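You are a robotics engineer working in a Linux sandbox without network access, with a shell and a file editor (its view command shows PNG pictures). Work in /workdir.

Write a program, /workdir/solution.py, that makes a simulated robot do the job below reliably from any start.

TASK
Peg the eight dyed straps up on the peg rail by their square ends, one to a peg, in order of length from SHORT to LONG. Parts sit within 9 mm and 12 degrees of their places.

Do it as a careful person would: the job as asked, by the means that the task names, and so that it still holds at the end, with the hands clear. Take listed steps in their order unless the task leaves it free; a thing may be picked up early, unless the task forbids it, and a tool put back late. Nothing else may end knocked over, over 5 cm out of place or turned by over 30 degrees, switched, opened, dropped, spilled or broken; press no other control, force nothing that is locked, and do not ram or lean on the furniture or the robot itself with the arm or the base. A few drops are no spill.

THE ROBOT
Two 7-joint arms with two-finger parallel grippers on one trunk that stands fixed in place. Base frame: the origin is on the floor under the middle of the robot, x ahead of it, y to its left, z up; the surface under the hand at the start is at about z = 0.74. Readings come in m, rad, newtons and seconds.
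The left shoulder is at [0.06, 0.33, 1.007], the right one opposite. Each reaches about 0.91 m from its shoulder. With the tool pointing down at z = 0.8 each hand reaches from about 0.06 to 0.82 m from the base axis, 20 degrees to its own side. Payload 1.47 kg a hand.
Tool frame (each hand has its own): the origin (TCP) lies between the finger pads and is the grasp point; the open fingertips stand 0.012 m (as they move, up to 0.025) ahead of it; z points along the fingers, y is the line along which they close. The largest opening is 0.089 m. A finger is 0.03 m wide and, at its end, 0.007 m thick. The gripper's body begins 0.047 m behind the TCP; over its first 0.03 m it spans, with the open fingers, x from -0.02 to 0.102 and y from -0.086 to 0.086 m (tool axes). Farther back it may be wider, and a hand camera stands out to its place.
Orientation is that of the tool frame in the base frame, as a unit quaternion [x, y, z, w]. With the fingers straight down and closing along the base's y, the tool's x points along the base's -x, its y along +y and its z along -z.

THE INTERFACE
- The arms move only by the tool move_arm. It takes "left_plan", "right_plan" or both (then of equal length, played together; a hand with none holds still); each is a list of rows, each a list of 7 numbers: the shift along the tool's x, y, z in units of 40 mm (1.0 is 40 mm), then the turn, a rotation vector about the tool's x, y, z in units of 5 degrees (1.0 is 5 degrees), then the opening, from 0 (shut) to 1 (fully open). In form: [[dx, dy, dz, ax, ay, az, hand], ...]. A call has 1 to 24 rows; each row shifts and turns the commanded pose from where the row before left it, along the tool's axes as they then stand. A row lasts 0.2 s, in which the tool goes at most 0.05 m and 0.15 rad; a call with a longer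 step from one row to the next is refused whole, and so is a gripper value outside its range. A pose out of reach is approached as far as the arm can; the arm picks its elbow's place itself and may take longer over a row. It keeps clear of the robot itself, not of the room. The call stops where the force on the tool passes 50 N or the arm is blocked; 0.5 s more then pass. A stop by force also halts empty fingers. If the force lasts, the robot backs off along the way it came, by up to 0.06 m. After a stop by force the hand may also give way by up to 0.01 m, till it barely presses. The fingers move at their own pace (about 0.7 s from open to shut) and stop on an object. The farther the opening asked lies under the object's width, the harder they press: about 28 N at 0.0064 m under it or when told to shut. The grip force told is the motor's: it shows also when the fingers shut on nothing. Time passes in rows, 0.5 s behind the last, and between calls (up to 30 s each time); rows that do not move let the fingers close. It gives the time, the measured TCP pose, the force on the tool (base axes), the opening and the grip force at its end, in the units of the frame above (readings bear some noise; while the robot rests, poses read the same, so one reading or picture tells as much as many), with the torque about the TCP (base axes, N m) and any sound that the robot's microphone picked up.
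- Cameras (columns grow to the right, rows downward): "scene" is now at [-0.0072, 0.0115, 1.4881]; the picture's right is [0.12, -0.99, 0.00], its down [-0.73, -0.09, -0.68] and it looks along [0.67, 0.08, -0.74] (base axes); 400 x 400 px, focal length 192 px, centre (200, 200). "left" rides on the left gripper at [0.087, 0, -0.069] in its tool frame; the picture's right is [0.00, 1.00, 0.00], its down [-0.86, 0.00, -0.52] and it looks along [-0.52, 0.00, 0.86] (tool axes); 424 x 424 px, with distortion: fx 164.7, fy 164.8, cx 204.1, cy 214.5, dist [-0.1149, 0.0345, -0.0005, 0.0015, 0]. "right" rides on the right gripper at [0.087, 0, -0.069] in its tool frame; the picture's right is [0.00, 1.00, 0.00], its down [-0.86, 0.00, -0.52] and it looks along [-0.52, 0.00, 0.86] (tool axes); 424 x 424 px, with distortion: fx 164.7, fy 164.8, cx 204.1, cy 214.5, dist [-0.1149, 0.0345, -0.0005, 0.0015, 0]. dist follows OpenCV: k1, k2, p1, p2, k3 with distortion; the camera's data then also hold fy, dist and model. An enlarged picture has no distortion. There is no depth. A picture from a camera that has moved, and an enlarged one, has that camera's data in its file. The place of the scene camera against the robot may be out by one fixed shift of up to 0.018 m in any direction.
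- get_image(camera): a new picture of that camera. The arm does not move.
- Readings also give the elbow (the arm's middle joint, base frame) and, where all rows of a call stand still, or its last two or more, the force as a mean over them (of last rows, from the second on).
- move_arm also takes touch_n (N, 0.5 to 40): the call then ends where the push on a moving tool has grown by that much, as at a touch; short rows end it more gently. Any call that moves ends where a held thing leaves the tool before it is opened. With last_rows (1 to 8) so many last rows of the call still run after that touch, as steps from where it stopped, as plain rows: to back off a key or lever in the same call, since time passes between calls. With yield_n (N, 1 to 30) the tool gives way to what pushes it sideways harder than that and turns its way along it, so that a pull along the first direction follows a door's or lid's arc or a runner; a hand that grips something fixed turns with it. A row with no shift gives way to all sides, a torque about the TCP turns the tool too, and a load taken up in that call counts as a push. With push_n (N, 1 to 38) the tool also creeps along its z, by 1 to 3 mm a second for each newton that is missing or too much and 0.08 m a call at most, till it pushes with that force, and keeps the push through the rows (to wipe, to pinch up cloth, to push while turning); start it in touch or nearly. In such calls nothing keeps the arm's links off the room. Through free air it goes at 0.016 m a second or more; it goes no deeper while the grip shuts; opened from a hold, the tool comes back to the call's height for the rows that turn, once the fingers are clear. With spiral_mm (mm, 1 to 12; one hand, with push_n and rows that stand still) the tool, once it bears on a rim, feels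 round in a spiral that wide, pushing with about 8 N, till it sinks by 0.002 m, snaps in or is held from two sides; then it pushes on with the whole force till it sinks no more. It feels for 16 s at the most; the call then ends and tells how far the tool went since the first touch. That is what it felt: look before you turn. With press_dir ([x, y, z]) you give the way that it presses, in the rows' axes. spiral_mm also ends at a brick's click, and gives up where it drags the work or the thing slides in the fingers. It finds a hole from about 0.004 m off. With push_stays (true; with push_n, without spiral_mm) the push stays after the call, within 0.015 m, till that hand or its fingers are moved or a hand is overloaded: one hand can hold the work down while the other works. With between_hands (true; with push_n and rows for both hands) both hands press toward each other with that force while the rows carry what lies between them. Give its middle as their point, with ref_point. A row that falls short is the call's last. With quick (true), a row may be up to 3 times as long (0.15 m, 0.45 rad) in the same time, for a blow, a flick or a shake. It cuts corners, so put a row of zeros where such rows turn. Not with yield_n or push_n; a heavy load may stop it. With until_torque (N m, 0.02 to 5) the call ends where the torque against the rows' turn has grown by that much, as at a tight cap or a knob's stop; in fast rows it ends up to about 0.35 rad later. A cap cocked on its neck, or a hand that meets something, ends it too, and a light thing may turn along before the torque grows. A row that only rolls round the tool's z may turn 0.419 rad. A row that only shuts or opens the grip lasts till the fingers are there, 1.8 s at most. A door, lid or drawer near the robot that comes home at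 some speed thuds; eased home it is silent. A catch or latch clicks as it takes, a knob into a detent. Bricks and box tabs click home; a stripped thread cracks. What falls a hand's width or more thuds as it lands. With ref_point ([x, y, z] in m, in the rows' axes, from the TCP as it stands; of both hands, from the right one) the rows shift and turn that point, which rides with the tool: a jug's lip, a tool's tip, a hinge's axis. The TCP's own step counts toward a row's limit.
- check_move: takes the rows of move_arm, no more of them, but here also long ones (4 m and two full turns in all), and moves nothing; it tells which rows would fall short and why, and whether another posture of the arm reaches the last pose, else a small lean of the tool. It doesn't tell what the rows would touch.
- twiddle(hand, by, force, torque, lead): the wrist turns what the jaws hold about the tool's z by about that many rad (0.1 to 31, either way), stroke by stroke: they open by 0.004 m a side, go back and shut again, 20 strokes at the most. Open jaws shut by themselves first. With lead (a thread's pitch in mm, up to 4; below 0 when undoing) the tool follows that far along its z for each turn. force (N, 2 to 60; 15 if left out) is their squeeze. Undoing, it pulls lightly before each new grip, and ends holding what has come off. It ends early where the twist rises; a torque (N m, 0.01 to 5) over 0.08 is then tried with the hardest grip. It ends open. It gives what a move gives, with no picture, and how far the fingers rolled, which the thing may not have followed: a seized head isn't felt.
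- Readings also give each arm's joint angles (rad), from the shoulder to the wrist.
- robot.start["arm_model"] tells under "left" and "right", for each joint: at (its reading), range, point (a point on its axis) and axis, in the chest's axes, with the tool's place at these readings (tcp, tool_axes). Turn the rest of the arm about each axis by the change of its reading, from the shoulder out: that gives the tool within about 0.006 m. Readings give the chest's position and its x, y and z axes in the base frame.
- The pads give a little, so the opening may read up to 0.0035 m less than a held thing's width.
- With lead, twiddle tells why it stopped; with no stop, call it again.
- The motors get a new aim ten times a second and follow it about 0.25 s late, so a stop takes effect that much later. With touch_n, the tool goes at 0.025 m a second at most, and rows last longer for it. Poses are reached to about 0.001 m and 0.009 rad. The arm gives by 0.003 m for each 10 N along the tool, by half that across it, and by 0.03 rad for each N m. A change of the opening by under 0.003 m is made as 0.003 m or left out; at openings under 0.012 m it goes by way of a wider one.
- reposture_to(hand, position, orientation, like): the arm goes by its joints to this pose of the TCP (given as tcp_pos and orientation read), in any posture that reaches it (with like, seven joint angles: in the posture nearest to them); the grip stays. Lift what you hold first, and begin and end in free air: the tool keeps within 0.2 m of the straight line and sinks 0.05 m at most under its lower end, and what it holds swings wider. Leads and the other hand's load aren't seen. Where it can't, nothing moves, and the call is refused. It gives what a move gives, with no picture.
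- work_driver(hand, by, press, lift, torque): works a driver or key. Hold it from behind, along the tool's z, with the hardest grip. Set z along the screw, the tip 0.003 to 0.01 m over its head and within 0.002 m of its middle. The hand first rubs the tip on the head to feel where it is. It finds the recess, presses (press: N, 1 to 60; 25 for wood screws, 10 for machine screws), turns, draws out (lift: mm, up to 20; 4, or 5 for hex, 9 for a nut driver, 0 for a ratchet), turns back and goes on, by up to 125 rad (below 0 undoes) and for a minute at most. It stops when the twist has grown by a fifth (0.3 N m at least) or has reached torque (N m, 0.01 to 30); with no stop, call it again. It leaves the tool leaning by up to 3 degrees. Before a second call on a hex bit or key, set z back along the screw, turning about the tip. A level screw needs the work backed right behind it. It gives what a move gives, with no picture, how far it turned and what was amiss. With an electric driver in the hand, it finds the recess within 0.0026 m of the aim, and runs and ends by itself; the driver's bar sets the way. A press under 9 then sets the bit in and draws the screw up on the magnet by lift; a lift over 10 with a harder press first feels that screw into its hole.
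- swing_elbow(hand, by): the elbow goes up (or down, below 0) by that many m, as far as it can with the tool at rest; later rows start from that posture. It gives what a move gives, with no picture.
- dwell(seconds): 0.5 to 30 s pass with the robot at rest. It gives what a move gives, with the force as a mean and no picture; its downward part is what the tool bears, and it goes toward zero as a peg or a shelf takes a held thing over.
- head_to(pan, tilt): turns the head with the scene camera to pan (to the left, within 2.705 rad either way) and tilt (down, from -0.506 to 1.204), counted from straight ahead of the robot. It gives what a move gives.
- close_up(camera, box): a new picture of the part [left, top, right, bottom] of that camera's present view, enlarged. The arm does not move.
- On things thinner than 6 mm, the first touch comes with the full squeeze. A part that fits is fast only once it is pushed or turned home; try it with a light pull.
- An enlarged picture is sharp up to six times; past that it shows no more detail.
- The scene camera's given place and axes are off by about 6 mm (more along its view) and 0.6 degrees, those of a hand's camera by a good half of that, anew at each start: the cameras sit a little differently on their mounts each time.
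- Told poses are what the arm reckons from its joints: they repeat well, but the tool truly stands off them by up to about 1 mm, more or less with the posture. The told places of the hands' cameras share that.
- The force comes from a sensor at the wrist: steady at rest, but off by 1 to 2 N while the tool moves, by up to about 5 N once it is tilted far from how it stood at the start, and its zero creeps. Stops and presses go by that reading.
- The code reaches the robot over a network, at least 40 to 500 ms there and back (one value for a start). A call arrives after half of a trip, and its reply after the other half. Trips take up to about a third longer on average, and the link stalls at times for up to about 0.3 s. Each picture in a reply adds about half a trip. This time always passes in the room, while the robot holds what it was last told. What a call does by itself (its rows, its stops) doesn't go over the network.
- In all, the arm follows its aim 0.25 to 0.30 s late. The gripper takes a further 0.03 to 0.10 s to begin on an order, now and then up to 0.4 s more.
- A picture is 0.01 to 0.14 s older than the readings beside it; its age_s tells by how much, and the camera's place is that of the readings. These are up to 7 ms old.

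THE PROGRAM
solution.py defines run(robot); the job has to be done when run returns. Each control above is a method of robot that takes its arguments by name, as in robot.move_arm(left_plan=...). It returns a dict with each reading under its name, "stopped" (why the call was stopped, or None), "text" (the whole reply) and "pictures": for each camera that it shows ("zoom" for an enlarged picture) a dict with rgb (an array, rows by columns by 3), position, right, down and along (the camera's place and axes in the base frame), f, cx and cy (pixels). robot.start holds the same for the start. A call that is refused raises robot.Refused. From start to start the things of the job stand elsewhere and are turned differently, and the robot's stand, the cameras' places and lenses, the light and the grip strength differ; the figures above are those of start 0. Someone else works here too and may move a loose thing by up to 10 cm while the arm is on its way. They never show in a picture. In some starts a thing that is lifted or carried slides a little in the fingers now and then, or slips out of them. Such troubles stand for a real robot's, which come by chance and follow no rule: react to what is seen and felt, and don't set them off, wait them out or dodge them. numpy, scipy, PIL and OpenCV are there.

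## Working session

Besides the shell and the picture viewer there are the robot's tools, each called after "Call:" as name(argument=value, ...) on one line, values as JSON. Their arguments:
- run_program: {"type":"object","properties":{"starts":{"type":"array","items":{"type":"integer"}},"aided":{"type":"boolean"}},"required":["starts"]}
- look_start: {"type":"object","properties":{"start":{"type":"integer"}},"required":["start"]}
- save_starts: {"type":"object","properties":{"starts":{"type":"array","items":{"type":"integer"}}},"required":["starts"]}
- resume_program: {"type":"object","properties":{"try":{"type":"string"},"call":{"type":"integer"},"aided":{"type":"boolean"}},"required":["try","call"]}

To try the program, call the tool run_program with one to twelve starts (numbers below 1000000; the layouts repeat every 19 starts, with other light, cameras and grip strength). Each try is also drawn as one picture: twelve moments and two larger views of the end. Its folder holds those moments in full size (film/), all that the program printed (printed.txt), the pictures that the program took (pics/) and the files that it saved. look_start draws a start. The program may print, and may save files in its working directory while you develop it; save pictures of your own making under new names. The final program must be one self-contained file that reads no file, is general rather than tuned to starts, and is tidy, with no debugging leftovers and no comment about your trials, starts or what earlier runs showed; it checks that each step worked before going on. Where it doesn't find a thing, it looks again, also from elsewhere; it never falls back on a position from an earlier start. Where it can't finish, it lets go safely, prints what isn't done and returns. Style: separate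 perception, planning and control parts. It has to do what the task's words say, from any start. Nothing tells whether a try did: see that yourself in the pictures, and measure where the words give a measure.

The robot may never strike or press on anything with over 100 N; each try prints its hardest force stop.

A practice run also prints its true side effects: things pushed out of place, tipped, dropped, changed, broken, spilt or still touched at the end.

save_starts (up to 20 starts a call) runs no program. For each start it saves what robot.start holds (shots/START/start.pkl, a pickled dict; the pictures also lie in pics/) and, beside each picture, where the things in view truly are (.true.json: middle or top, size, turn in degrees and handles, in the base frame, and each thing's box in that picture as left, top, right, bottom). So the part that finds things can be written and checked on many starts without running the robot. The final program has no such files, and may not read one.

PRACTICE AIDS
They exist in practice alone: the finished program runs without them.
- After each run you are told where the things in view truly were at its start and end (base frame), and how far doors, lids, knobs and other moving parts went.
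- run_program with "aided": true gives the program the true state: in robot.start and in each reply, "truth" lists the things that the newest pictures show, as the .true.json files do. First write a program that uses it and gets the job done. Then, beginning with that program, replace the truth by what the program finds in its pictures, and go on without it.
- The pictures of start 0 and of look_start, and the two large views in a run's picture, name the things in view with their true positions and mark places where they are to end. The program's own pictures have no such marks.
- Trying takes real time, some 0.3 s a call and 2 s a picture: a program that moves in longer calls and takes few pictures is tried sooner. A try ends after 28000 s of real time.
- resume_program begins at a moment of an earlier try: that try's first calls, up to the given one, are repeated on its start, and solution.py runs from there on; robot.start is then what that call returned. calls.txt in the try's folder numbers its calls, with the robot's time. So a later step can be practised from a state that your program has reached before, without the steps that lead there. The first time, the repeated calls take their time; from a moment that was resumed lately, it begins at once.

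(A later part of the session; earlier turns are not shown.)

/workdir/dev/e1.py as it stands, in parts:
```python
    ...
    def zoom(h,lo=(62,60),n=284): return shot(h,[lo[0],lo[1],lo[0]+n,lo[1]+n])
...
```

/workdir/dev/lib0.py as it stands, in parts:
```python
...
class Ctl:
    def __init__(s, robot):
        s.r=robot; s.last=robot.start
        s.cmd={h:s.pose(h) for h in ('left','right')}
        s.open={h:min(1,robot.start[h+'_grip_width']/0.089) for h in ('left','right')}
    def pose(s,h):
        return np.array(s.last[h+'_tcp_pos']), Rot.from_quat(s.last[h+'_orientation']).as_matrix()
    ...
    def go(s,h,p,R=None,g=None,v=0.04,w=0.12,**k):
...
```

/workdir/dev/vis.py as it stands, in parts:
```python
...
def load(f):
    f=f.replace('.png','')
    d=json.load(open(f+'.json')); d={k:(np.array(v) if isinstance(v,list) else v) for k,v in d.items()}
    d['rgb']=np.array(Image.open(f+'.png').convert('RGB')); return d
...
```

View /workdir/start0/pics/000_scene.png

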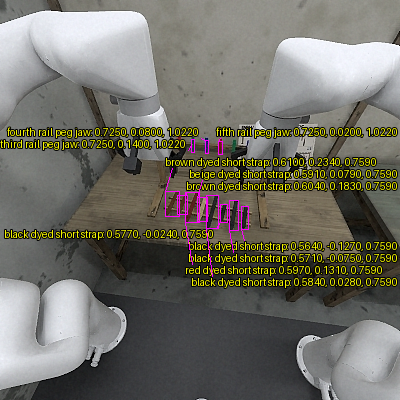

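View /workdir/runs/010_start3/film.png

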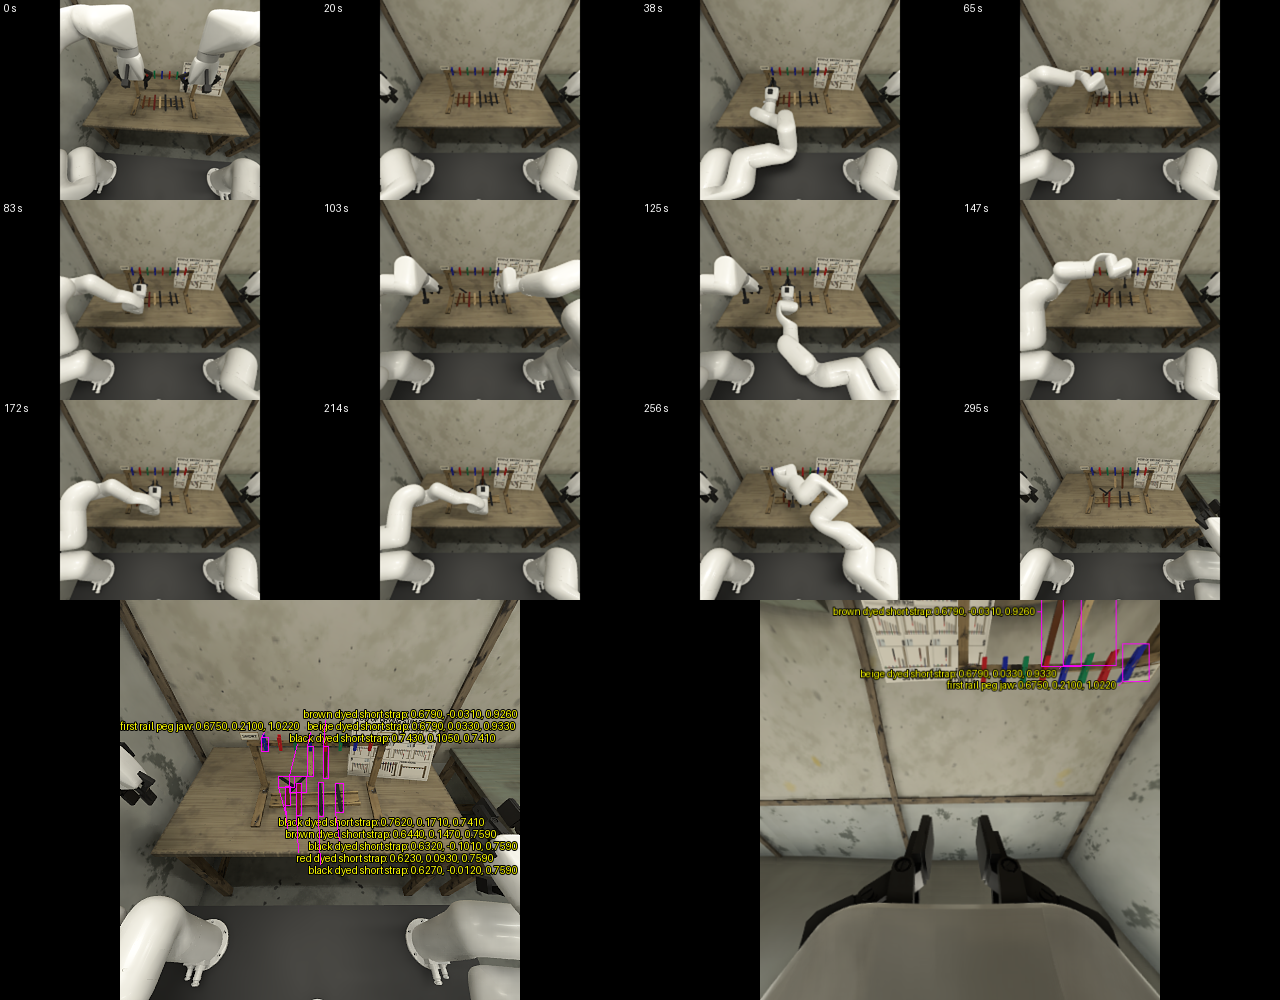

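```bash
cd /workdir && ls runs/010_start3/pics | head -130 | tr '\n' ' '; cat runs/010_start3/trace.txt | cut -c1-200 | sed -n 1,75p
```

```text
000_left.json 000_left.png 000_right.json 000_right.png 000_scene.json 000_scene.png 005_zoom.json 005_zoom.png 007_zoom.json 007_zoom.png 008_zoom.json 008_zoom.png 012_zoom.json 012_zoom.png 013_zoom.json 013_zoom.png 016_zoom.json 016_zoom.png 020_zoom.json 020_zoom.png 030_zoom.json 030_zoom.png 033_zoom.json 033_zoom.png 042_zoom.json 042_zoom.png 045_zoom.json 045_zoom.png 048_zoom.json 048_zoom.png 051_zoom.json 051_zoom.png 061_zoom.json 061_zoom.png 065_zoom.json 065_zoom.png 074_zoom.json 074_zoom.png 077_zoom.json 077_zoom.png 080_zoom.json 080_zoom.png 085_zoom.json 085_zoom.png 095_zoom.json 095_zoom.png 098_zoom.json 098_zoom.png 106_zoom.json 106_zoom.png 110_zoom.json 110_zoom.png 113_zoom.json 113_zoom.png 118_zoom.json 118_zoom.png 128_zoom.json 128_zoom.png 131_zoom.json 131_zoom.png 139_zoom.json 139_zoom.png 143_zoom.json 143_zoom.png 145_zoom.json 145_zoom.png 148_zoom.json 148_zoom.png 157_zoom.json 157_zoom.png 161_zoom.json 161_zoom.png 169_zoom.json 169_zoom.png 172_zoom.json 172_zoom.png 174_zoom.json 174_zoom.png 179_zoom.json 179_zoom.png 188_zoom.json 188_zoom.png 190_zoom.json 190_zoom.png 191_zoom.json 191_zoom.png 194_zoom.json 194_zoom.png 203_zoom.json 203_zoom.png 205_zoom.json 205_zoom.png 206_zoom.json 206_zoom.png 210_zoom.json 210_zoom.png 219_zoom.json 219_zoom.png 221_zoom.json 221_zoom.png 223_zoom.json 223_zoom.png t2.3 left [0.3294 0.4507 1.0995] err [-0.6  0.7 -0.5] 0.34 F [0.2, -0.1, -0.1] T [0.01, 0.04, 0.0] w 0.0888 0.0 q [0.88, -1.0, -0.691, 2.15, -0.583, 1.822, -2.848] None
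t4.7 right [ 0.3303 -0.4502  1.1003] err [ 0.3 -0.2  0.3] 0.28 F [0.1, 0.7, 0.3] T [-0.08, 0.0, -0.01] w 0.0888 0.1 q [0.871, -0.99, -0.691, 2.147, -0.578, 1.815, -2.852] None
pegs [[0.68, 0.21, 1.025], [0.68, 0.15, 1.025], [0.68, 0.09, 1.025], [0.68, 0.03, 1.025], [0.68, -0.03, 1.025], [0.68, -0.09, 1.025], [0.68, -0.15, 1.025], [0.68, -0.21, 1.025]]
t9.4 left [0.5794 0.1198 1.0796] err [-0.6 -0.2 -0.4] 0.48 F [1.1, -1.1, -0.8] T [0.06, -0.01, 0.16] w 0.036 0.1 q [0.937, -0.204, -0.475, 2.251, -1.471, 0.459, -1.517] None
t13.3 left [0.3297 0.4488 1.0999] err [-0.3 -1.2 -0.1] 0.23 F [0.5, -0.4, -0.1] T [0.04, 0.06, 0.0] w 0.036 0.1 q [0.867, -0.993, -0.688, 2.152, -0.576, 1.812, -2.85] None
t16.5 right [ 0.5799 -0.1198  1.08  ] err [-0.1  0.2  0. ] 0.38 F [-0.1, -0.1, -0.3] T [0.0, -0.06, 0.02] w 0.0356 0.0 q [0.909, -0.201, -0.452, 2.251, -1.473, 0.452, -1.515] None
t20.4 right [ 0.3297 -0.449   1.0998] err [-0.3  1.  -0.2] 0.28 F [-0.1, 0.1, -0.4] T [-0.03, -0.02, 0.0] w 0.0356 0.1 q [0.859, -0.986, -0.686, 2.152, -0.571, 1.808, -2.859] None
===== 0 left {'name': 'black dyed short strap', 'centre': [0.629, -0.064, 0.759], 'size': [0.019, 0.11, 0.003], 'yaw': -88.0, 'tilt': 0, 'foot_top_z': [0.758, 0.761]}
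t24.7 left [ 0.5486 -0.0637  0.8992] err [-1.4 -0.  -0.8] 0.34 F [0.1, -0.1, -0.6] T [0.0, 0.01, 0.01] w 0.036 0.0 q [1.271, 0.541, -0.644, 1.702, 0.175, 0.794, -2.484] None
t26.2 left [ 0.6348 -0.0641  0.8413] err [-0.9 -0.3  0.3] 0.30 F [0.3, -0.5, 0.1] T [0.05, 0.06, 0.02] w 0.036 0.0 q [1.026, 0.838, -0.543, 1.377, 0.298, 0.81, -2.611] None
t27.8 left [ 0.635  -0.0633  0.7913] err [-0.7  0.5  0.3] 0.21 F [0.5, -0.2, 0.2] T [0.03, 0.08, 0.01] w 0.036 0.0 q [1.002, 0.908, -0.499, 1.396, 0.309, 0.712, -2.606] None
t29.2 left [ 0.6337 -0.0637  0.7752] err [-0.8  0.1 -0. ] 0.30 F [0.6, -0.2, 0.3] T [0.02, 0.11, 0.01] w 0.036 0.0 q [1.018, 0.939, -0.517, 1.4, 0.347, 0.688, -2.623] None
t30.7 left [ 0.6338 -0.0642  0.7747]  F [0.5, -0.1, 0.2] T [0.0, 0.08, 0.0] w 0.0188 25.8 q [1.016, 0.941, -0.515, 1.398, 0.347, 0.689, -2.621] None
t31.8 left [ 0.6329 -0.0648  0.8047] err [-0.9 -0.6 -0. ] 0.30 F [0.1, -0.1, -0.3] T [0.01, 0.02, 0.02] w 0.0188 26.1 q [1.023, 0.888, -0.525, 1.398, 0.319, 0.738, -2.613] None
t33.2 left [ 0.5787 -0.066   0.8149] err [-1.1  0.  -0.2] 0.21 F [0.2, -0.1, -0.3] T [0.02, 0.04, 0.01] w 0.0188 25.6 q [1.15, 0.738, -0.552, 1.639, 0.272, 0.658, -2.55] None
t36.3 left [0.5836 0.0716 0.9447] err [-0.2 -1.  -0.4] 0.16 F [1.2, -1.2, -0.9] T [0.06, 0.0, 0.18] w 0.0188 25.9 q [1.868, 0.778, -1.368, 2.421, 0.045, -0.295, -2.272] None
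t38.5 left [0.6248 0.208  0.9503] err [-0.1 -1.4  0.5] 0.17 F [1.0, -2.4, -2.1] T [-0.14, -0.34, 0.4] w 0.0188 25.8 q [1.388, 1.597, -1.117, 2.309, 0.824, -1.133, -2.08] None
  held {'name': 'black dyed short strap', 'centre': [0.641, 0.208, 0.944], 'size': [0.019, 0.11, 0.003], 'yaw': -90.0, 'tilt': 90, 'foot_top_z': [0.889, 0.999]}
t40.7 left [0.641  0.2086 0.9347] err [-0.4 -0.8  0.9] 0.17 F [1.1, -2.4, -1.9] T [-0.14, -0.3, 0.38] w 0.0188 25.6 q [1.342, 1.642, -1.107, 2.225, 0.853, -1.112, -2.096] None
t42.7 left [0.6659 0.2086 0.9336] err [-0.5 -0.8 -0.2] 0.17 F [1.1, -2.4, -1.9] T [-0.15, -0.31, 0.39] w 0.0188 25.8 q [1.288, 1.667, -1.136, 2.133, 0.845, -1.077, -2.108] None
  under {'name': 'black dyed short strap', 'centre': [0.682, 0.209, 0.929], 'size': [0.019, 0.11, 0.003], 'yaw': -90.0, 'tilt': 90, 'foot_top_z': [0.874, 0.984]}
t46.2 left [0.6654 0.2085 0.9425] err [-1.  -0.9 -9.3] 0.08 F [0.7, -2.4, -2.2] T [-0.14, -0.37, 0.38] w 0.0188 25.6 q [1.292, 1.651, -1.15, 2.149, 0.824, -1.077, -2.1] stopped in row 12 (left hand): 
t47.3 left [0.6644 0.2086 0.944 ] err [ 1.   0.1 -0.5] 0.17 F [0.8, -2.3, -2.1] T [-0.14, -0.35, 0.38] w 0.0188 25.8 q [1.295, 1.646, -1.152, 2.157, 0.817, -1.079, -2.096] None
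t48.7 left [0.6631 0.2086 0.9461] err [-0.3  0.1 -2.4] 0.17 F [-1.0, -2.0, -6.6] T [-0.17, -0.38, 0.42] w 0.0188 25.6 q [1.299, 1.641, -1.155, 2.166, 0.81, -1.079, -2.093] None
t49.9 left [0.663  0.2086 0.9462] err [-0.4  0.1 -5.3] 0.42 F [-2.1, -2.7, -12.5] T [-0.16, -0.31, 0.52] w 0.0188 26.1 q [1.3, 1.637, -1.155, 2.169, 0.805, -1.08, -2.091] None
t51.2 left [0.6626 0.2087 0.9464] err [-0.8  0.2 -8.1] 0.81 F [-1.3, -3.5, -19.4] T [-0.16, -0.17, 0.38] w 0.0188 25.5 q [1.302, 1.628, -1.157, 2.176, 0.792, -1.08, -2.087] None
t52.6 left [0.6624 0.2088 0.9468] err [ -1.    0.3 -12.7] 1.16 F [-3.1, -3.0, -23.3] T [-0.05, -0.15, 0.38] w 0.0188 25.8 q [1.304, 1.623, -1.157, 2.183, 0.78, -1.082, -2.084] None
  in {'name': 'black dyed short strap', 'centre': [0.679, 0.209, 0.941], 'size': [0.019, 0.11, 0.003], 'yaw': -90.0, 'tilt': 89, 'foot_top_z': [0.886, 0.996]}
t55.1 left [0.6623 0.2089 0.9472]  F [1.2, -2.3, -1.9] T [-0.13, -0.31, 0.37] w 0.036 0.0 q [1.304, 1.625, -1.161, 2.185, 0.777, -1.08, -2.079] None
t56.5 left [0.6042 0.2086 0.9576] err [ 1.9 -0.3 10.4] 1.11 F [1.3, -2.6, -1.6] T [-0.14, -0.29, 0.4] w 0.036 0.1 q [1.442, 1.592, -1.107, 2.377, 0.859, -1.143, -2.068] None
  hung {'name': 'black dyed short strap', 'centre': [0.762, 0.171, 0.741], 'size': [0.019, 0.11, 0.003], 'yaw': -41.0, 'tilt': 180, 'foot_top_z': [0.74, 0.743]}
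t59.6 left [0.5637 0.2083 0.9563] err [ 1.4 -0.6  9.1] 1.16 F [0.8, -1.0, -0.2] T [0.1, 0.06, 0.12] w 0.036 0.0 q [2.197, 0.257, -2.053, 2.543, -0.703, -0.103, -2.187] None
===== 1 left {'name': 'brown dyed short strap', 'centre': [0.621, 0.144, 0.759], 'size': [0.019, 0.125, 0.003], 'yaw': -88.0, 'tilt': 0, 'foot_top_z': [0.758, 0.761]}
t62.0 left [0.5532 0.1443 0.9088] err [ 3.2 -0.   8.8] 1.41 F [0.3, 0.2, 0.1] T [-0.02, 0.05, 0.0] w 0.036 0.0 q [2.637, -0.173, -2.224, 2.161, -0.414, 0.667, -2.416] None
t63.6 left [0.6323 0.1436 0.8513] err [ 4.2 -0.6 10.2] 1.19 F [0.1, 0.1, 0.0] T [-0.01, 0.02, 0.01] w 0.036 0.0 q [2.761, -0.585, -2.327, 1.868, -0.794, 0.737, -2.241] None
t65.2 left [0.6335 0.1435 0.8026] err [ 5.4 -0.7 11.5] 1.30 F [0.1, 0.0, 0.3] T [0.0, 0.02, 0.0] w 0.036 0.1 q [2.782, -0.695, -2.363, 1.866, -0.944, 0.682, -2.142] None
t66.7 left [0.6331 0.1438 0.7852] err [ 6.  -0.4 10.3] 1.30 F [0.2, -0.1, 0.2] T [0.02, 0.04, 0.01] w 0.036 0.0 q [2.777, -0.74, -2.361, 1.861, -1.009, 0.675, -2.101] None
t67.9 left [0.6332 0.1438 0.7852]  F [0.3, -0.1, 0.2] T [0.0, 0.05, 0.01] w 0.0188 25.6 q [2.777, -0.74, -2.361, 1.861, -1.009, 0.675, -2.1] None
t69.3 left [0.6381 0.1442 0.8266] err [ 4.9  0.4 11.4] 1.30 F [0.1, 0.2, -0.2] T [-0.02, 0.03, 0.0] w 0.0188 25.8 q [2.724, -0.691, -2.276, 1.841, -0.935, 0.752, -2.162] None
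t71.3 left [0.5852 0.1417 0.8372] err [ 4.9 -0.5 10.4] 1.30 F [0.2, 0.0, 0.0] T [0.0, 0.03, 0.01] w 0.0188 26.1 q [2.635, -0.531, -2.21, 2.049, -0.885, 0.681, -2.119] None
t73.6 left [0.5777 0.146  0.9639] err [ 1.8 -0.7 10.1] 1.30 F [1.0, -1.3, -1.0] T [0.08, -0.02, 0.19] w 0.0188 26.0 q [2.592, 0.037, -2.231, 2.321, -2.087, 0.34, -0.817] None
t76.0 left [0.6162 0.1487 0.9611] err [ 3.  -0.8 10.8] 1.41 F [1.1, -1.9, -2.3] T [-0.12, -0.34, 0.33] w 0.0188 26.0 q [2.78, -0.531, -2.307, 2.459, -2.89, 1.674, -0.466] None
  held {'name': 'brown dyed short strap', 'centre': [0.642, 0.148, 0.948], 'size': [0.019, 0.125, 0.003], 'yaw': -90.0, 'tilt': 90, 'foot_top_z': [0.886, 1.011]}
t77.6 left [0.6328 0.1493 0.9452] err [ 3.1 -0.2 10.9] 1.41 F [1.2, -2.3, -1.9] T [-0.14, -0.3, 0.38] w 0.0188 26.1 q [2.827, -0.604, -2.375, 2.395, -2.936, 1.679, -0.473] None
t78.8 left [0.6556 0.1484 0.9456] err [ 0.9 -1.1 11.3] 1.57 F [-2.4, -2.3, -1.6] T [-0.14, -0.51, 0.42] w 0.0188 26.0 q [2.833, -0.646, -2.396, 2.318, -2.971, 1.639, -0.489] None
  under {'name': 'brown dyed short strap', 'centre': [0.682, 0.148, 0.933], 'size': [0.019, 0.125, 0.003], 'yaw': -90.0, 'tilt': 98, 'foot_top_z': [0.871, 0.995]}
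t82.9 left [0.6552 0.1487 0.9561] err [ 0.5 -0.8  3.8] 1.57 F [-2.4, -1.9, -2.2] T [-0.15, -0.49, 0.37] w 0.0188 25.7 q [2.815, -0.614, -2.374, 2.325, -2.955, 1.616, -0.489] stopped in row 14 (left ha
t83.9 left [0.6549 0.1489 0.9572] err [ 1.7  0.2 -0.9] 1.41 F [0.3, -2.1, -2.6] T [-0.14, -0.37, 0.38] w 0.0188 26.1 q [2.81, -0.607, -2.368, 2.328, -2.95, 1.609, -0.489] None
t85.3 left [0.6544 0.1486 0.9611] err [ 1.2 -0.1 -1. ] 1.41 F [0.3, -2.2, -2.4] T [-0.12, -0.37, 0.35] w 0.0188 25.9 q [2.805, -0.595, -2.36, 2.332, -2.943, 1.602, -0.489] None
t86.5 left [0.654  0.1488 0.963 ] err [ 0.8  0.1 -2.1] 1.25 F [-1.3, -2.1, -3.2] T [-0.13, -0.36, 0.35] w 0.0188 25.8 q [2.8, -0.586, -2.354, 2.334, -2.937, 1.595, -0.489] None
t87.8 left [0.6536 0.1486 0.9661] err [ 0.4 -0.1 -2. ] 1.41 F [-2.2, -2.3, -3.3] T [-0.13, -0.38, 0.36] w 0.0188 25.3 q [2.794, -0.578, -2.347, 2.337, -2.934, 1.59, -0.489] None
t89.1 left [0.6527 0.1492 0.9708] err [-0.5  0.5 -2.3] 1.25 F [-3.3, -2.0, -4.2] T [-0.14, -0.39, 0.37] w 0.0188 25.9 q [2.786, -0.56, -2.337, 2.342, -2.925, 1.578, -0.487] None
  in {'name': 'brown dyed short strap', 'centre': [0.679, 0.149, 0.958], 'size': [0.019, 0.125, 0.003], 'yaw': -90.0, 'tilt': 99, 'foot_top_z': [0.896, 1.02]}
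t91.3 left [0.6529 0.149  0.9707]  F [1.3, -2.2, -2.0] T [-0.13, -0.34, 0.37] w 0.036 0.1 q [2.787, -0.565, -2.339, 2.34, -2.927, 1.583, -0.487] None
t93.1 left [0.594  0.149  0.9724] err [1.1 0.  1.7] 0.19 F [1.4, -2.0, -1.9] T [-0.11, -0.33, 0.34] w 0.036 0.1 q [2.745, -0.422, -2.238, 2.534, -2.803, 1.635, -0.436] None
  hung {'name': 'brown dyed short strap', 'centre': [0.644, 0.147, 0.759], 'size': [0.019, 0.125, 0.003], 'yaw': -83.0, 'tilt': 180, 'foot_top_z': [0.758, 0.761]}
t96.3 left [0.5548 0.1485 0.9728] err [ 1.9 -0.5  2.1] 0.47 F [0.9, -0.6, -0.7] T [0.07, 0.04, 0.09] w 0.036 0.0 q [2.635, 0.178, -2.328, 2.433, -0.93, 0.143, -1.906] None
===== 2 right {'name': 'black dyed short strap', 'centre': [0.634, -0.168, 0.759], 'size': [0.019, 0.14, 0.003], 'yaw': -88.0, 'tilt': 0, 'foot_top_z': [0.758, 0.761]}
t99.5 left [0.4546 0.2827 1.0317] err [ 124.6 -167.3  -68.3] 24.51 F [0.5, -0.2, -0.1] T [0.03, 0.08, 0.02] w 0.036 0.1 q [3.06, 0.606, -2.936, 2.539, 0.084, 0.773, -3.061] None
t102.9 right [ 0.549  -0.1676  0.9003] err [-1.   0.1  0.3] 0.06 F [-0.3, -0.4, 0.0] T [0.05, -0.05, 0.02] w 0.0356 0.1 q [1.581, 0.206, -1.248, 2.265, 0.197, 0.531, -2.967] None
t104.5 right [ 0.6396 -0.1669  0.8403] err [-0.8  0.9 -0.7] 0.13 F [-0.2, -0.1, -0.1] T [0.0, -0.05, 0.01] w 0.0356 0.1 q [0.745, 0.475, -0.478, 1.96, 0.269, 0.48, -3.058] None
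t106.2 right [ 0.6394 -0.1668  0.7905] err [-1.   1.  -0.5] 0.10 F [-0.3, -0.4, -0.8] T [0.06, -0.06, 0.03] w 0.0356 0.0 q [0.623, 0.557, -0.34, 1.972, 0.239, 0.36, -3.033] None
t107.6 right [ 0.6381 -0.1671  0.7755] err [-1.   0.7  0.1] 0.10 F [0.0, 0.0, -0.1] T [0.0, -0.01, 0.01] w 0.0356 0.1 q [0.576, 0.579, -0.288, 1.981, 0.202, 0.319, -3.005] None
t108.8 right [ 0.6381 -0.1671  0.7752]  F [-0.1, 0.0, 0.1] T [-0.01, -0.01, 0.01] w 0.0191 25.6 q [0.576, 0.579, -0.288, 1.979, 0.204, 0.321, -3.005] None
t110.0 right [ 0.6372 -0.1668  0.8055] err [-0.9  0.3  0.3] 0.13 F [-0.5, 0.0, -0.4] T [0.0, -0.08, 0.01] w 0.0191 25.9 q [0.487, 0.497, -0.204, 1.988, 0.04, 0.379, -2.892] None
t112.0 right [ 0.5639 -0.1683  0.8168] err [-0.2  0.8  1.1] 0.10 F [-0.5, -0.2, -0.1] T [0.04, -0.07, 0.03] w 0.0188 25.9 q [0.529, 0.288, -0.206, 2.271, -0.101, 0.304, -2.745] None
t115.0 right [ 0.5721 -0.0373  0.934 ] err [-0.2  0.7 -0.6] 0.24 F [-0.4, -0.1, -0.5] T [0.0, -0.08, 0.03] w 0.0188 25.5 q [1.913, 0.97, -1.534, 2.316, -0.773, -0.274, -1.372] None
t117.2 right [0.6231 0.092  0.9334] err [-1.2  1.1 -0.7] 0.12 F [-0.3, -0.4, -0.1] T [-0.02, 0.0, 0.09] w 0.0188 26.0 q [1.852, 2.042, -1.669, 1.824, -0.419, 0.136, -0.737] None
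  held {'name': 'black dyed short strap', 'centre': [0.639, 0.093, 0.928], 'size': [0.019, 0.14, 0.003], 'yaw': -90.0, 'tilt': 90, 'foot_top_z': [0.858, 0.998]}
t118.7 right [0.6394 0.092  0.9184] err [-1.4  1.1  0.3] 0.26 F [-0.2, -0.3, -0.2] T [-0.03, -0.02, 0.08] w 0.0188 25.6 q [1.796, 2.04, -1.669, 1.751, -0.487, 0.168, -0.66] None
t120.7 right [0.6649 0.0916 0.9185] err [-0.9  0.7  0.4] 0.26 F [-0.3, -0.7, -0.6] T [-0.05, -0.07, 0.13] w 0.0188 25.4 q [1.703, 2.014, -1.695, 1.658, -0.555, 0.182, -0.606] None
  under {'name': 'black dyed short strap', 'centre': [0.68, 0.093, 0.913], 'size': [0.019, 0.14, 0.003], 'yaw': -90.0, 'tilt': 90, 'foot_top_z': [0.843, 0.983]}
t125.4 right [0.6639 0.0915 0.931 ] err [-1.9  0.6 -5.1] 0.21 F [-0.2, -0.5, -1.7] T [-0.05, -0.01, 0.12] w 0.0188 26.1 q [1.71, 1.847, -1.609, 1.627, -0.949, 0.264, -0.368] stopped in row 17 (right h
t126.5 right [0.6635 0.0914 0.9312] err [ 1.6 -0.1 -1.8] 0.60 F [1.4, -0.1, -4.1] T [-0.06, 0.14, 0.09] w 0.0188 25.9 q [1.712, 1.841, -1.609, 1.632, -0.953, 0.255, -0.37] None
t127.9 right [0.6632 0.0914 0.9314] err [ 1.3 -0.1 -5.6] 0.99 F [0.2, -0.1, -12.5] T [-0.02, 0.17, 0.01] w 0.0188 26.4 q [1.714, 1.834, -1.607, 1.635, -0.955, 0.25, -0.374] None
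```

```bash
cd /workdir && sed -n 28,36p runs/010_start3/calls.txt | cut -c1-160; for r in 008_start11 008_start3 009_start11 007_start18; do echo $r; wc -l runs/$r/calls.txt; done
cat > dev/e3.py <<'EOF'
_out=open('trace.txt','w')
def print(*a): _out.write(' '.join(map(str,a))+'\n'); _out.flush()
def run(robot):
    c=Ctl(robot); h='left'
    def show(tag):
        r=robot.close_up(camera=h,box=[134,225,274,365])
        print(tag,[t for t in r['truth'] if ('dyed' in t['name'] and t['centre'][2]>0.8) or 'first' in t['name']])
    p,R=c.pose(h)
    c.go(h,p+[-0.001,0.009,0],R)
    c.go(h,p+[-0.001,0.009,0.018],R,v=0.001,touch_n=3)
    p=c.cmd[h][0]
    c.go(h,p+[-0.001,0,0.003],R)
    c.go(h,p+[-0.001,0,0.006],R)
    show('a')
    for k in range(1,7):
        c.go(h,p+[-0.001,-0.003*k,0.006+0.0007*k],R)
    show('b')
    for k in range(1,7):
        c.go(h,p+[-0.001,-0.018+0.003*k,0.0102+0.0007*k],R)
    show('c')
    for k in range(1,4):
        c.go(h,p+[-0.001,-0.003*k,0.0144+0.002*k],R)
    show('d')
EOF
cat dev/lib0.py dev/e3.py > solution.py
```

```text
28 46.2 s move_arm
29 47.3 s move_arm
30 48.7 s move_arm
31 49.9 s move_arm
32 51.2 s move_arm
33 52.6 s move_arm
34 53.0 s close_up
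35 55.1 s move_arm
36 56.5 s move_arm
008_start11
4 runs/008_start11/calls.txt
008_start3
8 runs/008_start3/calls.txt
009_start11
24 runs/009_start11/calls.txt
007_start18
119 runs/007_start18/calls.txt
```

Call:
resume_program(try="010_start3", call=32, aided=true)

```text
start 3: the program ran to its end; ended at 76 s after 23 calls; force stops 0; side effects: pr jaw1 is still touched; picture: runs/012_start3/film.png
truly, at the start (base frame, m): black dyed short strap middle [0.629, -0.064, 0.759], turned -88.0 degrees; brown dyed short strap middle [0.621, 0.144, 0.759], turned -88.0 degrees; black dyed short strap middle [0.634, -0.168, 0.759], turned -88.0 degrees; beige dyed short strap middle [0.625, 0.04, 0.759], turned -88.0 degrees; brown dyed short strap middle [0.619, 0.196, 0.759], turned -88.0 degrees; black dyed short strap middle [0.631, -0.116, 0.759], turned -88.0 degrees; red dyed short strap middle [0.623, 0.092, 0.759], turned -88.0 degrees; black dyed short strap middle [0.627, -0.012, 0.759], turned -88.0 degrees; seventh rail peg jaw middle [0.675, -0.15, 1.022], turned to -0.0 degrees (shut 0.0, open 27.0); second rail peg jaw middle [0.675, 0.15, 1.022], turned to -0.0 degrees (shut 0.0, open 27.0); sixth rail peg jaw middle [0.675, -0.09, 1.022], turned to -0.0 degrees (shut 0.0, open 27.0); eighth rail peg jaw middle [0.675, -0.21, 1.022], turned to -0.0 degrees (shut 0.0, open 27.0); third rail peg jaw middle [0.675, 0.09, 1.022], turned to -0.0 degrees (shut 0.0, open 27.0); first rail peg jaw middle [0.675, 0.21, 1.022], turned to -0.0 degrees (shut 0.0, open 27.0); fifth rail peg jaw middle [0.675, -0.03, 1.022], turned to -0.0 degrees (shut 0.0, open 27.0); fourth rail peg jaw middle [0.675, 0.03, 1.022], turned to -0.0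 degrees (shut 0.0, open 27.0)
truly, at the end (base frame, m): black dyed short strap middle [0.738, 0.175, 0.741], turned -141.0 degrees; brown dyed short strap middle [0.621, 0.144, 0.759], turned -88.0 degrees; black dyed short strap middle [0.634, -0.168, 0.759], turned -88.0 degrees; beige dyed short strap middle [0.625, 0.04, 0.759], turned -88.0 degrees; brown dyed short strap middle [0.618, 0.194, 0.759], turned -92.0 degrees; black dyed short strap middle [0.631, -0.116, 0.759], turned -88.0 degrees; red dyed short strap middle [0.623, 0.092, 0.759], turned -88.0 degrees; black dyed short strap middle [0.627, -0.012, 0.759], turned -88.0 degrees; first rail peg jaw middle [0.675, 0.21, 1.022], turned to -0.0 degrees (shut 0.0, open 27.0); second rail peg jaw middle [0.675, 0.15, 1.022], turned to -0.0 degrees (shut 0.0, open 27.0); third rail peg jaw middle [0.675, 0.09, 1.022], turned to -0.0 degrees (shut 0.0, open 27.0); fourth rail peg jaw middle [0.675, 0.03, 1.022], turned to -0.0 degrees (shut 0.0, open 27.0); fifth rail peg jaw middle [0.675, -0.03, 1.022], turned to -0.0 degrees (shut 0.0, open 27.0); strap rest middle [0.626, 0.014, 0.749], turned -88.0 degrees; sixth rail peg jaw middle [0.675, -0.09, 1.022], turned to -0.0 degrees (shut 0.0, open 27.0); seventh rail peg jaw middle [0.675, -0.15, 1.022], turned to -0.0 degrees (shut 0.0, open 27.0)
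truly, parts that move: seventh rail peg jaw turns from 0 (shut) to 27 (open) degrees: -0 at the start, -0 to -0 on the way, -0 at the end; second rail peg jaw turns from 0 (shut) to 27 (open) degrees: -0 at the start, -0 to -0 on the way, -0 at the end; sixth rail peg jaw turns from 0 (shut) to 27 (open) degrees: -0 at the start, -0 to -0 on the way, -0 at the end; eighth rail peg jaw turns from 0 (shut) to 27 (open) degrees: -0 at the start, -0 to -0 on the way, -0 at the end; third rail peg jaw turns from 0 (shut) to 27 (open) degrees: -0 at the start, -0 to -0 on the way, -0 at the end; first rail peg jaw turns from 0 (shut) to 27 (open) degrees: -0 at the start, -0 to 2.3 on the way, -0 at the end; fifth rail peg jaw turns from 0 (shut) to 27 (open) degrees: -0 at the start, -0 to -0 on the way, -0 at the end; fourth rail peg jaw turns from 0 (shut) to 27 (open) degrees: -0 at the start, -0 to -0 on the way, -0 at the end
```

Call:
resume_program(try="010_start3", call=26, aided=true)

```text
start 3: the program ran to its end; ended at 68 s after 23 calls; force stops 0; side effects: none; picture: runs/013_start3/film.png
truly, at the start (base frame, m): black dyed short strap middle [0.629, -0.064, 0.759], turned -88.0 degrees; brown dyed short strap middle [0.621, 0.144, 0.759], turned -88.0 degrees; black dyed short strap middle [0.634, -0.168, 0.759], turned -88.0 degrees; beige dyed short strap middle [0.625, 0.04, 0.759], turned -88.0 degrees; brown dyed short strap middle [0.619, 0.196, 0.759], turned -88.0 degrees; black dyed short strap middle [0.631, -0.116, 0.759], turned -88.0 degrees; red dyed short strap middle [0.623, 0.092, 0.759], turned -88.0 degrees; black dyed short strap middle [0.627, -0.012, 0.759], turned -88.0 degrees; seventh rail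 peg jaw middle [0.675, -0.15, 1.022], turned to -0.0 degrees (shut 0.0, open 27.0); second rail peg jaw middle [0.675, 0.15, 1.022], turned to -0.0 degrees (shut 0.0, open 27.0); sixth rail peg jaw middle [0.675, -0.09, 1.022], turned to -0.0 degrees (shut 0.0, open 27.0); eighth rail peg jaw middle [0.675, -0.21, 1.022], turned to -0.0 degrees (shut 0.0, open 27.0); third rail peg jaw middle [0.675, 0.09, 1.022], turned to -0.0 degrees (shut 0.0, open 27.0); first rail peg jaw middle [0.675, 0.21, 1.022], turned to -0.0 degrees (shut 0.0, open 27.0); fifth rail peg jaw middle [0.675, -0.03, 1.022], turned to -0.0 degrees (shut 0.0, open 27.0); fourth rail peg jaw middle [0.675, 0.03, 1.022], turned to -0.0 degrees (shut 0.0, open 27.0)
truly, at the end (base frame, m): black dyed short strap middle [0.678, 0.197, 0.762], turned 6.0 degrees; brown dyed short strap middle [0.621, 0.144, 0.759], turned -87.0 degrees; black dyed short strap middle [0.634, -0.168, 0.759], turned -88.0 degrees; beige dyed short strap middle [0.625, 0.04, 0.759], turned -88.0 degrees; brown dyed short strap middle [0.619, 0.196, 0.759], turned -92.0 degrees; black dyed short strap middle [0.631, -0.116, 0.759], turned -88.0 degrees; red dyed short strap middle [0.623, 0.092, 0.759], turned -88.0 degrees; black dyed short strap middle [0.627, -0.012, 0.759], turned -88.0 degrees; first rail peg jaw middle [0.675, 0.21, 1.022], turned to -0.0 degrees (shut 0.0, open 27.0); second rail peg jaw middle [0.675, 0.15, 1.022], turned to -0.0 degrees (shut 0.0, open 27.0); third rail peg jaw middle [0.675, 0.09, 1.022], turned to -0.0 degrees (shut 0.0, open 27.0); fourth rail peg jaw middle [0.675, 0.03, 1.022], turned to -0.0 degrees (shut 0.0, open 27.0); fifth rail peg jaw middle [0.675, -0.03, 1.022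], turned to -0.0 degrees (shut 0.0, open 27.0); strap rest middle [0.626, 0.014, 0.749], turned -88.0 degrees; sixth rail peg jaw middle [0.675, -0.09, 1.022], turned to -0.0 degrees (shut 0.0, open 27.0); seventh rail peg jaw middle [0.675, -0.15, 1.022], turned to -0.0 degrees (shut 0.0, open 27.0)
truly, parts that move: seventh rail peg jaw turns from 0 (shut) to 27 (open) degrees: -0 at the start, -0 to -0 on the way, -0 at the end; second rail peg jaw turns from 0 (shut) to 27 (open) degrees: -0 at the start, -0 to -0 on the way, -0 at the end; sixth rail peg jaw turns from 0 (shut) to 27 (open) degrees: -0 at the start, -0 to -0 on the way, -0 at the end; eighth rail peg jaw turns from 0 (shut) to 27 (open) degrees: -0 at the start, -0 to -0 on the way, -0 at the end; third rail peg jaw turns from 0 (shut) to 27 (open) degrees: -0 at the start, -0 to -0 on the way, -0 at the end; first rail peg jaw turns from 0 (shut) to 27 (open) degrees: -0 at the start, -0 to -0 on the way, -0 at the end; fifth rail peg jaw turns from 0 (shut) to 27 (open) degrees: -0 at the start, -0 to -0 on the way, -0 at the end; fourth rail peg jaw turns from 0 (shut) to 27 (open) degrees: -0 at the start, -0 to -0 on the way, -0 at the end
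```

```bash
cd /workdir && sed -e 's/ q \[.*\]//' runs/013_start3/trace.txt | cut -c1-420
```

```text
t44.2 left [0.6644 0.2176 0.9349] err [-0.5  0.1  1.1] 0.16 F [1.1, -2.4, -1.8] T [-0.14, -0.3, 0.4] w 0.0188 0.1 None
t48.8 left [0.6654 0.2178 0.9526] err [0.5 0.3 0.8] 0.11 F [1.1, -2.4, -2.0] T [-0.14, -0.32, 0.39] w 0.0188 0.0 None
t49.8 left [0.6648 0.2179 0.9556] err [0.9 0.4 0.8] 0.00 F [1.0, -2.5, -1.9] T [-0.15, -0.31, 0.39] w 0.0188 0.1 None
t50.8 left [0.6646 0.2177 0.9583] err [0.7 0.2 0.5] 0.16 F [1.0, -2.5, -2.2] T [-0.14, -0.36, 0.4] w 0.0188 0.0 None
a [{'name': 'first rail peg jaw', 'centre': [0.675, 0.21, 1.022], 'moves': 'turns', 'axis': [0.0, 1.0, 0.0], 'pivot': [0.68, 0.21, 1.025], 'now': -0.0, 'shut_open': [0.0, 27.0]}]
t52.2 left [0.6645 0.2144 0.9594] err [ 0.6 -0.1  0.9] 0.16 F [1.0, -2.2, -1.8] T [-0.13, -0.3, 0.35] w 0.0188 0.0 None
t53.2 left [0.6646 0.2119 0.9593] err [0.7 0.4 0.1] 0.16 F [1.1, -2.3, -1.9] T [-0.14, -0.32, 0.37] w 0.0188 0.1 None
t54.2 left [0.6646 0.2087 0.9604] err [0.7 0.2 0.5] 0.16 F [1.1, -2.2, -2.0] T [-0.13, -0.33, 0.36] w 0.0188 0.1 None
t55.2 left [0.6647 0.2052 0.9617] err [ 0.8 -0.3  1.1] 0.11 F [1.3, -2.1, -2.0] T [-0.12, -0.33, 0.34] w 0.0188 0.1 None
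t56.2 left [0.6645 0.2025 0.9621] err [0.6 0.  0.8] 0.16 F [0.9, -2.2, -1.9] T [-0.13, -0.32, 0.35] w 0.0188 0.1 None
t57.2 left [0.6644 0.1992 0.9627] err [ 0.5 -0.3  0.7] 0.11 F [1.1, -2.1, -1.9] T [-0.12, -0.33, 0.35] w 0.0188 0.0 None
b [{'name': 'first rail peg jaw', 'centre': [0.675, 0.21, 1.022], 'moves': 'turns', 'axis': [0.0, 1.0, 0.0], 'pivot': [0.68, 0.21, 1.025], 'now': -0.0, 'shut_open': [0.0, 27.0]}]
t58.7 left [0.6645 0.2027 0.9637] err [0.6 0.2 1. ] 0.11 F [1.2, -2.1, -2.1] T [-0.13, -0.34, 0.35] w 0.0188 0.2 None
t59.7 left [0.6646 0.2056 0.9637] err [0.7 0.1 0.3] 0.00 F [1.4, -2.2, -2.0] T [-0.13, -0.35, 0.35] w 0.0188 0.2 None
t60.7 left [0.6644 0.2086 0.9647] err [0.5 0.1 0.6] 0.16 F [1.3, -2.2, -2.0] T [-0.14, -0.34, 0.36] w 0.0188 0.0 None
t61.7 left [0.6646 0.2116 0.9658] err [0.7 0.1 1. ] 0.16 F [1.1, -2.2, -2.0] T [-0.13, -0.33, 0.36] w 0.0188 0.1 None
t63.0 left [0.6647 0.2146 0.9667] err [0.8 0.1 1.2] 0.11 F [1.3, -2.2, -1.7] T [-0.13, -0.3, 0.35] w 0.0188 0.1 None
t64.0 left [0.6644 0.2177 0.9666] err [0.5 0.2 0.4] 0.00 F [1.3, -2.2, -2.0] T [-0.14, -0.34, 0.35] w 0.0188 0.2 None
c [{'name': 'first rail peg jaw', 'centre': [0.675, 0.21, 1.022], 'moves': 'turns', 'axis': [0.0, 1.0, 0.0], 'pivot': [0.68, 0.21, 1.025], 'now': -0.0, 'shut_open': [0.0, 27.0]}]
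t65.4 left [0.6646 0.2143 0.969 ] err [ 0.7 -0.2  0.8] 0.16 F [1.0, -2.0, -1.9] T [-0.13, -0.32, 0.32] w 0.0188 0.1 None
t66.4 left [0.6647 0.2114 0.9716] err [ 0.8 -0.1  1.4] 0.18 F [1.1, -2.0, -2.0] T [-0.12, -0.32, 0.33] w 0.0188 0.1 None
t67.4 left [0.6649 0.2084 0.9726] err [ 1.  -0.1  0.4] 0.07 F [1.1, -2.0, -1.9] T [-0.13, -0.32, 0.34] w 0.0188 0.1 None
d [{'name': 'first rail peg jaw', 'centre': [0.675, 0.21, 1.022], 'moves': 'turns', 'axis': [0.0, 1.0, 0.0], 'pivot': [0.68, 0.21, 1.025], 'now': -0.0, 'shut_open': [0.0, 27.0]}]
```

```bash
cd /workdir && sed -i "s|s.open={h:min(1,robot.start\[h+'_grip_width'\]/0.089) for|s.open={h:min(1,robot.start[h+'_grip_width']/0.089)*(robot.start[h+'_finger_force']<10) for|" dev/base.py && cat dev/base.py dev/kin.py > dev/lib0.py && cat dev/lib0.py dev/e3.py > solution.py && grep -n "s.open={" solution.py
```

```text
17:        s.open={h:min(1,robot.start[h+'_grip_width']/0.089)*(robot.start[h+'_finger_force']<10) for h in ('left','right')}
```

Call:
resume_program(try="010_start3", call=26, aided=true)

```text
start 3: the program ran to its end; ended at 66 s after 23 calls; force stops 0; side effects: pr strap1 is still touched; picture: runs/014_start3/film.png
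truly, at the start (base frame, m): black dyed short strap middle [0.629, -0.064, 0.759], turned -88.0 degrees; brown dyed short strap middle [0.621, 0.144, 0.759], turned -88.0 degrees; black dyed short strap middle [0.634, -0.168, 0.759], turned -88.0 degrees; beige dyed short strap middle [0.625, 0.04, 0.759], turned -88.0 degrees; brown dyed short strap middle [0.619, 0.196, 0.759], turned -88.0 degrees; black dyed short strap middle [0.631, -0.116, 0.759], turned -88.0 degrees; red dyed short strap middle [0.623, 0.092, 0.759], turned -88.0 degrees; black dyed short strap middle [0.627, -0.012, 0.759], turned -88.0 degrees; seventh rail peg jaw middle [0.675, -0.15, 1.022], turned to -0.0 degrees (shut 0.0, open 27.0); second rail peg jaw middle [0.675, 0.15, 1.022], turned to -0.0 degrees (shut 0.0, open 27.0); sixth rail peg jaw middle [0.675, -0.09, 1.022], turned to -0.0 degrees (shut 0.0, open 27.0); eighth rail peg jaw middle [0.675, -0.21, 1.022], turned to -0.0 degrees (shut 0.0, open 27.0); third rail peg jaw middle [0.675, 0.09, 1.022], turned to -0.0 degrees (shut 0.0, open 27.0); first rail peg jaw middle [0.675, 0.21, 1.022], turned to -0.0 degrees (shut 0.0, open 27.0); fifth rail peg jaw middle [0.675, -0.03, 1.022], turned to -0.0 degrees (shut 0.0, open 27.0); fourth rail peg jaw middle [0.675, 0.03, 1.022], turned to -0.0 degrees (shut 0.0, open 27.0)
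truly, at the end (base frame, m): black dyed short strap middle [0.679, 0.211, 0.955], turned -90.0 degrees; brown dyed short strap middle [0.621, 0.144, 0.759], turned -88.0 degrees; black dyed short strap middle [0.634, -0.168, 0.759], turned -88.0 degrees; beige dyed short strap middle [0.625, 0.04, 0.759], turned -88.0 degrees; brown dyed short strap middle [0.619, 0.196, 0.759], turned -88.0 degrees; black dyed short strap middle [0.631, -0.116, 0.759], turned -88.0 degrees; red dyed short strap middle [0.623, 0.092, 0.759], turned -88.0 degrees; black dyed short strap middle [0.627, -0.012, 0.759], turned -88.0 degrees; first rail peg jaw middle [0.675, 0.21, 1.023], turned to 6.5 degrees (shut 0.0, open 27.0); second rail peg jaw middle [0.675, 0.15, 1.022], turned to -0.0 degrees (shut 0.0, open 27.0); third rail peg jaw middle [0.675, 0.09, 1.022], turned to -0.0 degrees (shut 0.0, open 27.0); fourth rail peg jaw middle [0.675, 0.03, 1.022], turned to -0.0 degrees (shut 0.0, open 27.0); fifth rail peg jaw middle [0.675, -0.03, 1.022], turned to -0.0 degrees (shut 0.0, open 27.0); strap rest middle [0.626, 0.014, 0.749], turned -88.0 degrees; sixth rail peg jaw middle [0.675, -0.09, 1.022], turned to -0.0 degrees (shut 0.0, open 27.0); seventh rail peg jaw middle [0.675, -0.15, 1.022], turned to -0.0 degrees (shut 0.0, open 27.0)
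truly, parts that move: seventh rail peg jaw turns from 0 (shut) to 27 (open) degrees: -0 at the start, -0 to -0 on the way, -0 at the end; second rail peg jaw turns from 0 (shut) to 27 (open) degrees: -0 at the start, -0 to -0 on the way, -0 at the end; sixth rail peg jaw turns from 0 (shut) to 27 (open) degrees: -0 at the start, -0 to -0 on the way, -0 at the end; eighth rail peg jaw turns from 0 (shut) to 27 (open) degrees: -0 at the start, -0 to -0 on the way, -0 at the end; third rail peg jaw turns from 0 (shut) to 27 (open) degrees: -0 at the start, -0 to -0 on the way, -0 at the end; first rail peg jaw turns from 0 (shut) to 27 (open) degrees: -0 at the start, -0 to 6.5 on the way, 6.5 at the end; fifth rail peg jaw turns from 0 (shut) to 27 (open) degrees: -0 at the start, -0 to -0 on the way, -0 at the end; fourth rail peg jaw turns from 0 (shut) to 27 (open) degrees: -0 at the start, -0 to -0 on the way, -0 at the end
```

```bash
cd /workdir && sed -e 's/ q \[.*\]//' -e "s/'moves.*'now'//" runs/014_start3/trace.txt | cut -c1-420
```

```text
t43.7 left [0.6641 0.2173 0.934 ] err [-0.8 -0.2  0.2] 0.11 F [1.2, -2.4, -2.1] T [-0.15, -0.34, 0.39] w 0.0188 26.1 None
t47.1 left [0.6641 0.2179 0.9442] err [-0.8  0.4 -7.6] 0.00 F [1.0, -2.5, -2.1] T [-0.15, -0.34, 0.39] w 0.0188 25.7 stopped in row 13 (left hand): the force on the tool changed by as much as was asked; the commanded pose now lies on the row's line, as far along as the tool got
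t48.0 left [0.6636 0.2181 0.9459] err [ 0.5  0.2 -1.3] 0.00 F [-1.3, -2.3, -4.5] T [-0.15, -0.4, 0.38] w 0.0188 25.6 None
t49.1 left [0.6633 0.2181 0.9461] err [ 0.2  0.2 -4.1] 0.34 F [-2.1, -2.2, -7.6] T [-0.15, -0.37, 0.39] w 0.0188 25.9 None
a [{'name': 'black dyed short strap', 'centre': [0.679, 0.218, 0.941], 'size': [0.019, 0.11, 0.003], 'yaw': -90.0, 'tilt': 90, 'foot_top_z': [0.886, 0.996]}, {'name': 'first rail peg jaw', 'centre': [0.675, 0.21, 1.022], : -0.0, 'shut_open': [0.0, 27.0]}]
t50.5 left [0.6632 0.2178 0.9462] err [ 0.1  2.9 -4.7] 0.55 F [-1.8, 1.0, -9.1] T [-0.25, -0.33, 0.36] w 0.0188 25.9 None
t51.6 left [0.6629 0.216  0.946 ] err [-0.2  4.1 -5.6] 0.70 F [-1.8, 2.6, -9.6] T [-0.36, -0.31, 0.41] w 0.0188 25.6 None
t52.6 left [0.6629 0.2136 0.946 ] err [-0.2  4.7 -6.3] 0.87 F [-1.5, 3.6, -11.0] T [-0.38, -0.32, 0.36] w 0.0188 25.6 None
t53.7 left [0.6629 0.211  0.946 ] err [-0.2  5.1 -7. ] 0.94 F [-1.6, 4.8, -12.0] T [-0.43, -0.25, 0.32] w 0.0188 25.9 None
t54.8 left [0.6626 0.2089 0.9461] err [-0.5  6.  -7.6] 1.21 F [-1.5, 5.7, -13.3] T [-0.47, -0.24, 0.29] w 0.0188 25.7 None
t55.7 left [0.6626 0.2064 0.9464] err [-0.5  6.5 -8. ] 1.29 F [-1.2, 5.7, -13.3] T [-0.5, -0.24, 0.3] w 0.0188 25.9 None
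b [{'name': 'black dyed short strap', 'centre': [0.679, 0.206, 0.941], 'size': [0.019, 0.11, 0.003], 'yaw': -90.0, 'tilt': 89, 'foot_top_z': [0.886, 0.996]}, {'name': 'first rail peg jaw', 'centre': [0.675, 0.21, 1.022], : 0.2, 'shut_open': [0.0, 27.0]}]
t57.3 left [0.6626 0.2061 0.9464] err [-0.5  3.2 -8.7] 1.07 F [-0.9, 2.6, -14.8] T [-0.35, -0.21, 0.31] w 0.0188 25.8 None
t58.3 left [0.6627 0.2064 0.9465] err [-0.4  0.5 -9.3] 0.93 F [-1.1, -0.4, -14.9] T [-0.16, -0.2, 0.36] w 0.0188 26.1 None
t59.4 left [0.6625 0.2065 0.9466] err [-0.6 -2.4 -9.9] 0.92 F [-1.3, -4.1, -18.5] T [-0.09, -0.15, 0.45] w 0.0188 25.5 None
t60.4 left [0.6625 0.2071 0.9467] err [ -0.6  -4.8 -10.5] 1.01 F [-3.1, -7.2, -19.7] T [0.01, -0.2, 0.32] w 0.0188 26.3 None
t61.4 left [0.6625 0.2077 0.9472] err [ -0.6  -7.2 -10.7] 1.22 F [-2.8, -9.6, -19.4] T [0.12, -0.22, 0.3] w 0.0188 26.4 None
t62.4 left [0.6621 0.2097 0.9477] err [ -1.   -8.2 -10.9] 1.31 F [-3.4, -10.9, -19.4] T [0.18, -0.24, 0.24] w 0.0188 25.7 None
c [{'name': 'black dyed short strap', 'centre': [0.679, 0.21, 0.942], 'size': [0.019, 0.11, 0.003], 'yaw': -90.0, 'tilt': 90, 'foot_top_z': [0.887, 0.997]}, {'name': 'first rail peg jaw', 'centre': [0.675, 0.21, 1.022], : 2.8, 'shut_open': [0.0, 27.0]}]
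t63.8 left [0.6619 0.2098 0.948 ] err [ -1.2  -5.1 -12.6] 1.22 F [-3.8, -7.8, -22.3] T [0.02, -0.21, 0.29] w 0.0188 25.9 None
t64.8 left [0.6618 0.2096 0.9482] err [ -1.3  -2.3 -14.4] 1.39 F [-3.7, -4.9, -23.7] T [-0.04, -0.18, 0.22] w 0.0188 25.3 None
t65.8 left [0.6625 0.211  0.9616] err [-0.6  2.1 -3. ] 0.11 F [-2.1, 0.6, -11.2] T [-0.19, -0.35, 0.22] w 0.0188 25.9 None
d [{'name': 'black dyed short strap', 'centre': [0.679, 0.211, 0.955], 'size': [0.019, 0.11, 0.003], 'yaw': -90.0, 'tilt': 90, 'foot_top_z': [0.9, 1.01]}, {'name': 'first rail peg jaw', 'centre': [0.675, 0.21, 1.023], : 6.5, 'shut_open': [0.0, 27.0]}]
```

```bash
cd /workdir && python3 - <<'EOF'
import json,glob
for f in sorted(glob.glob('runs/00[3-9]*/pics/*zoom.json')):
    d=json.load(open(f))
    if abs(d['along'][1])>0.45: print(f,d['position'],d['along'],d['f'])
EOF
```

```text
runs/004_start18/pics/006_zoom.json [0.5014, 0.2797, 1.023] [0.2153, -0.9765, 0.0072] 564.1
runs/004_start18/pics/009_zoom.json [0.5068, 0.2818, 1.0232] [0.2073, -0.9783, -0.0015] 564.1
```

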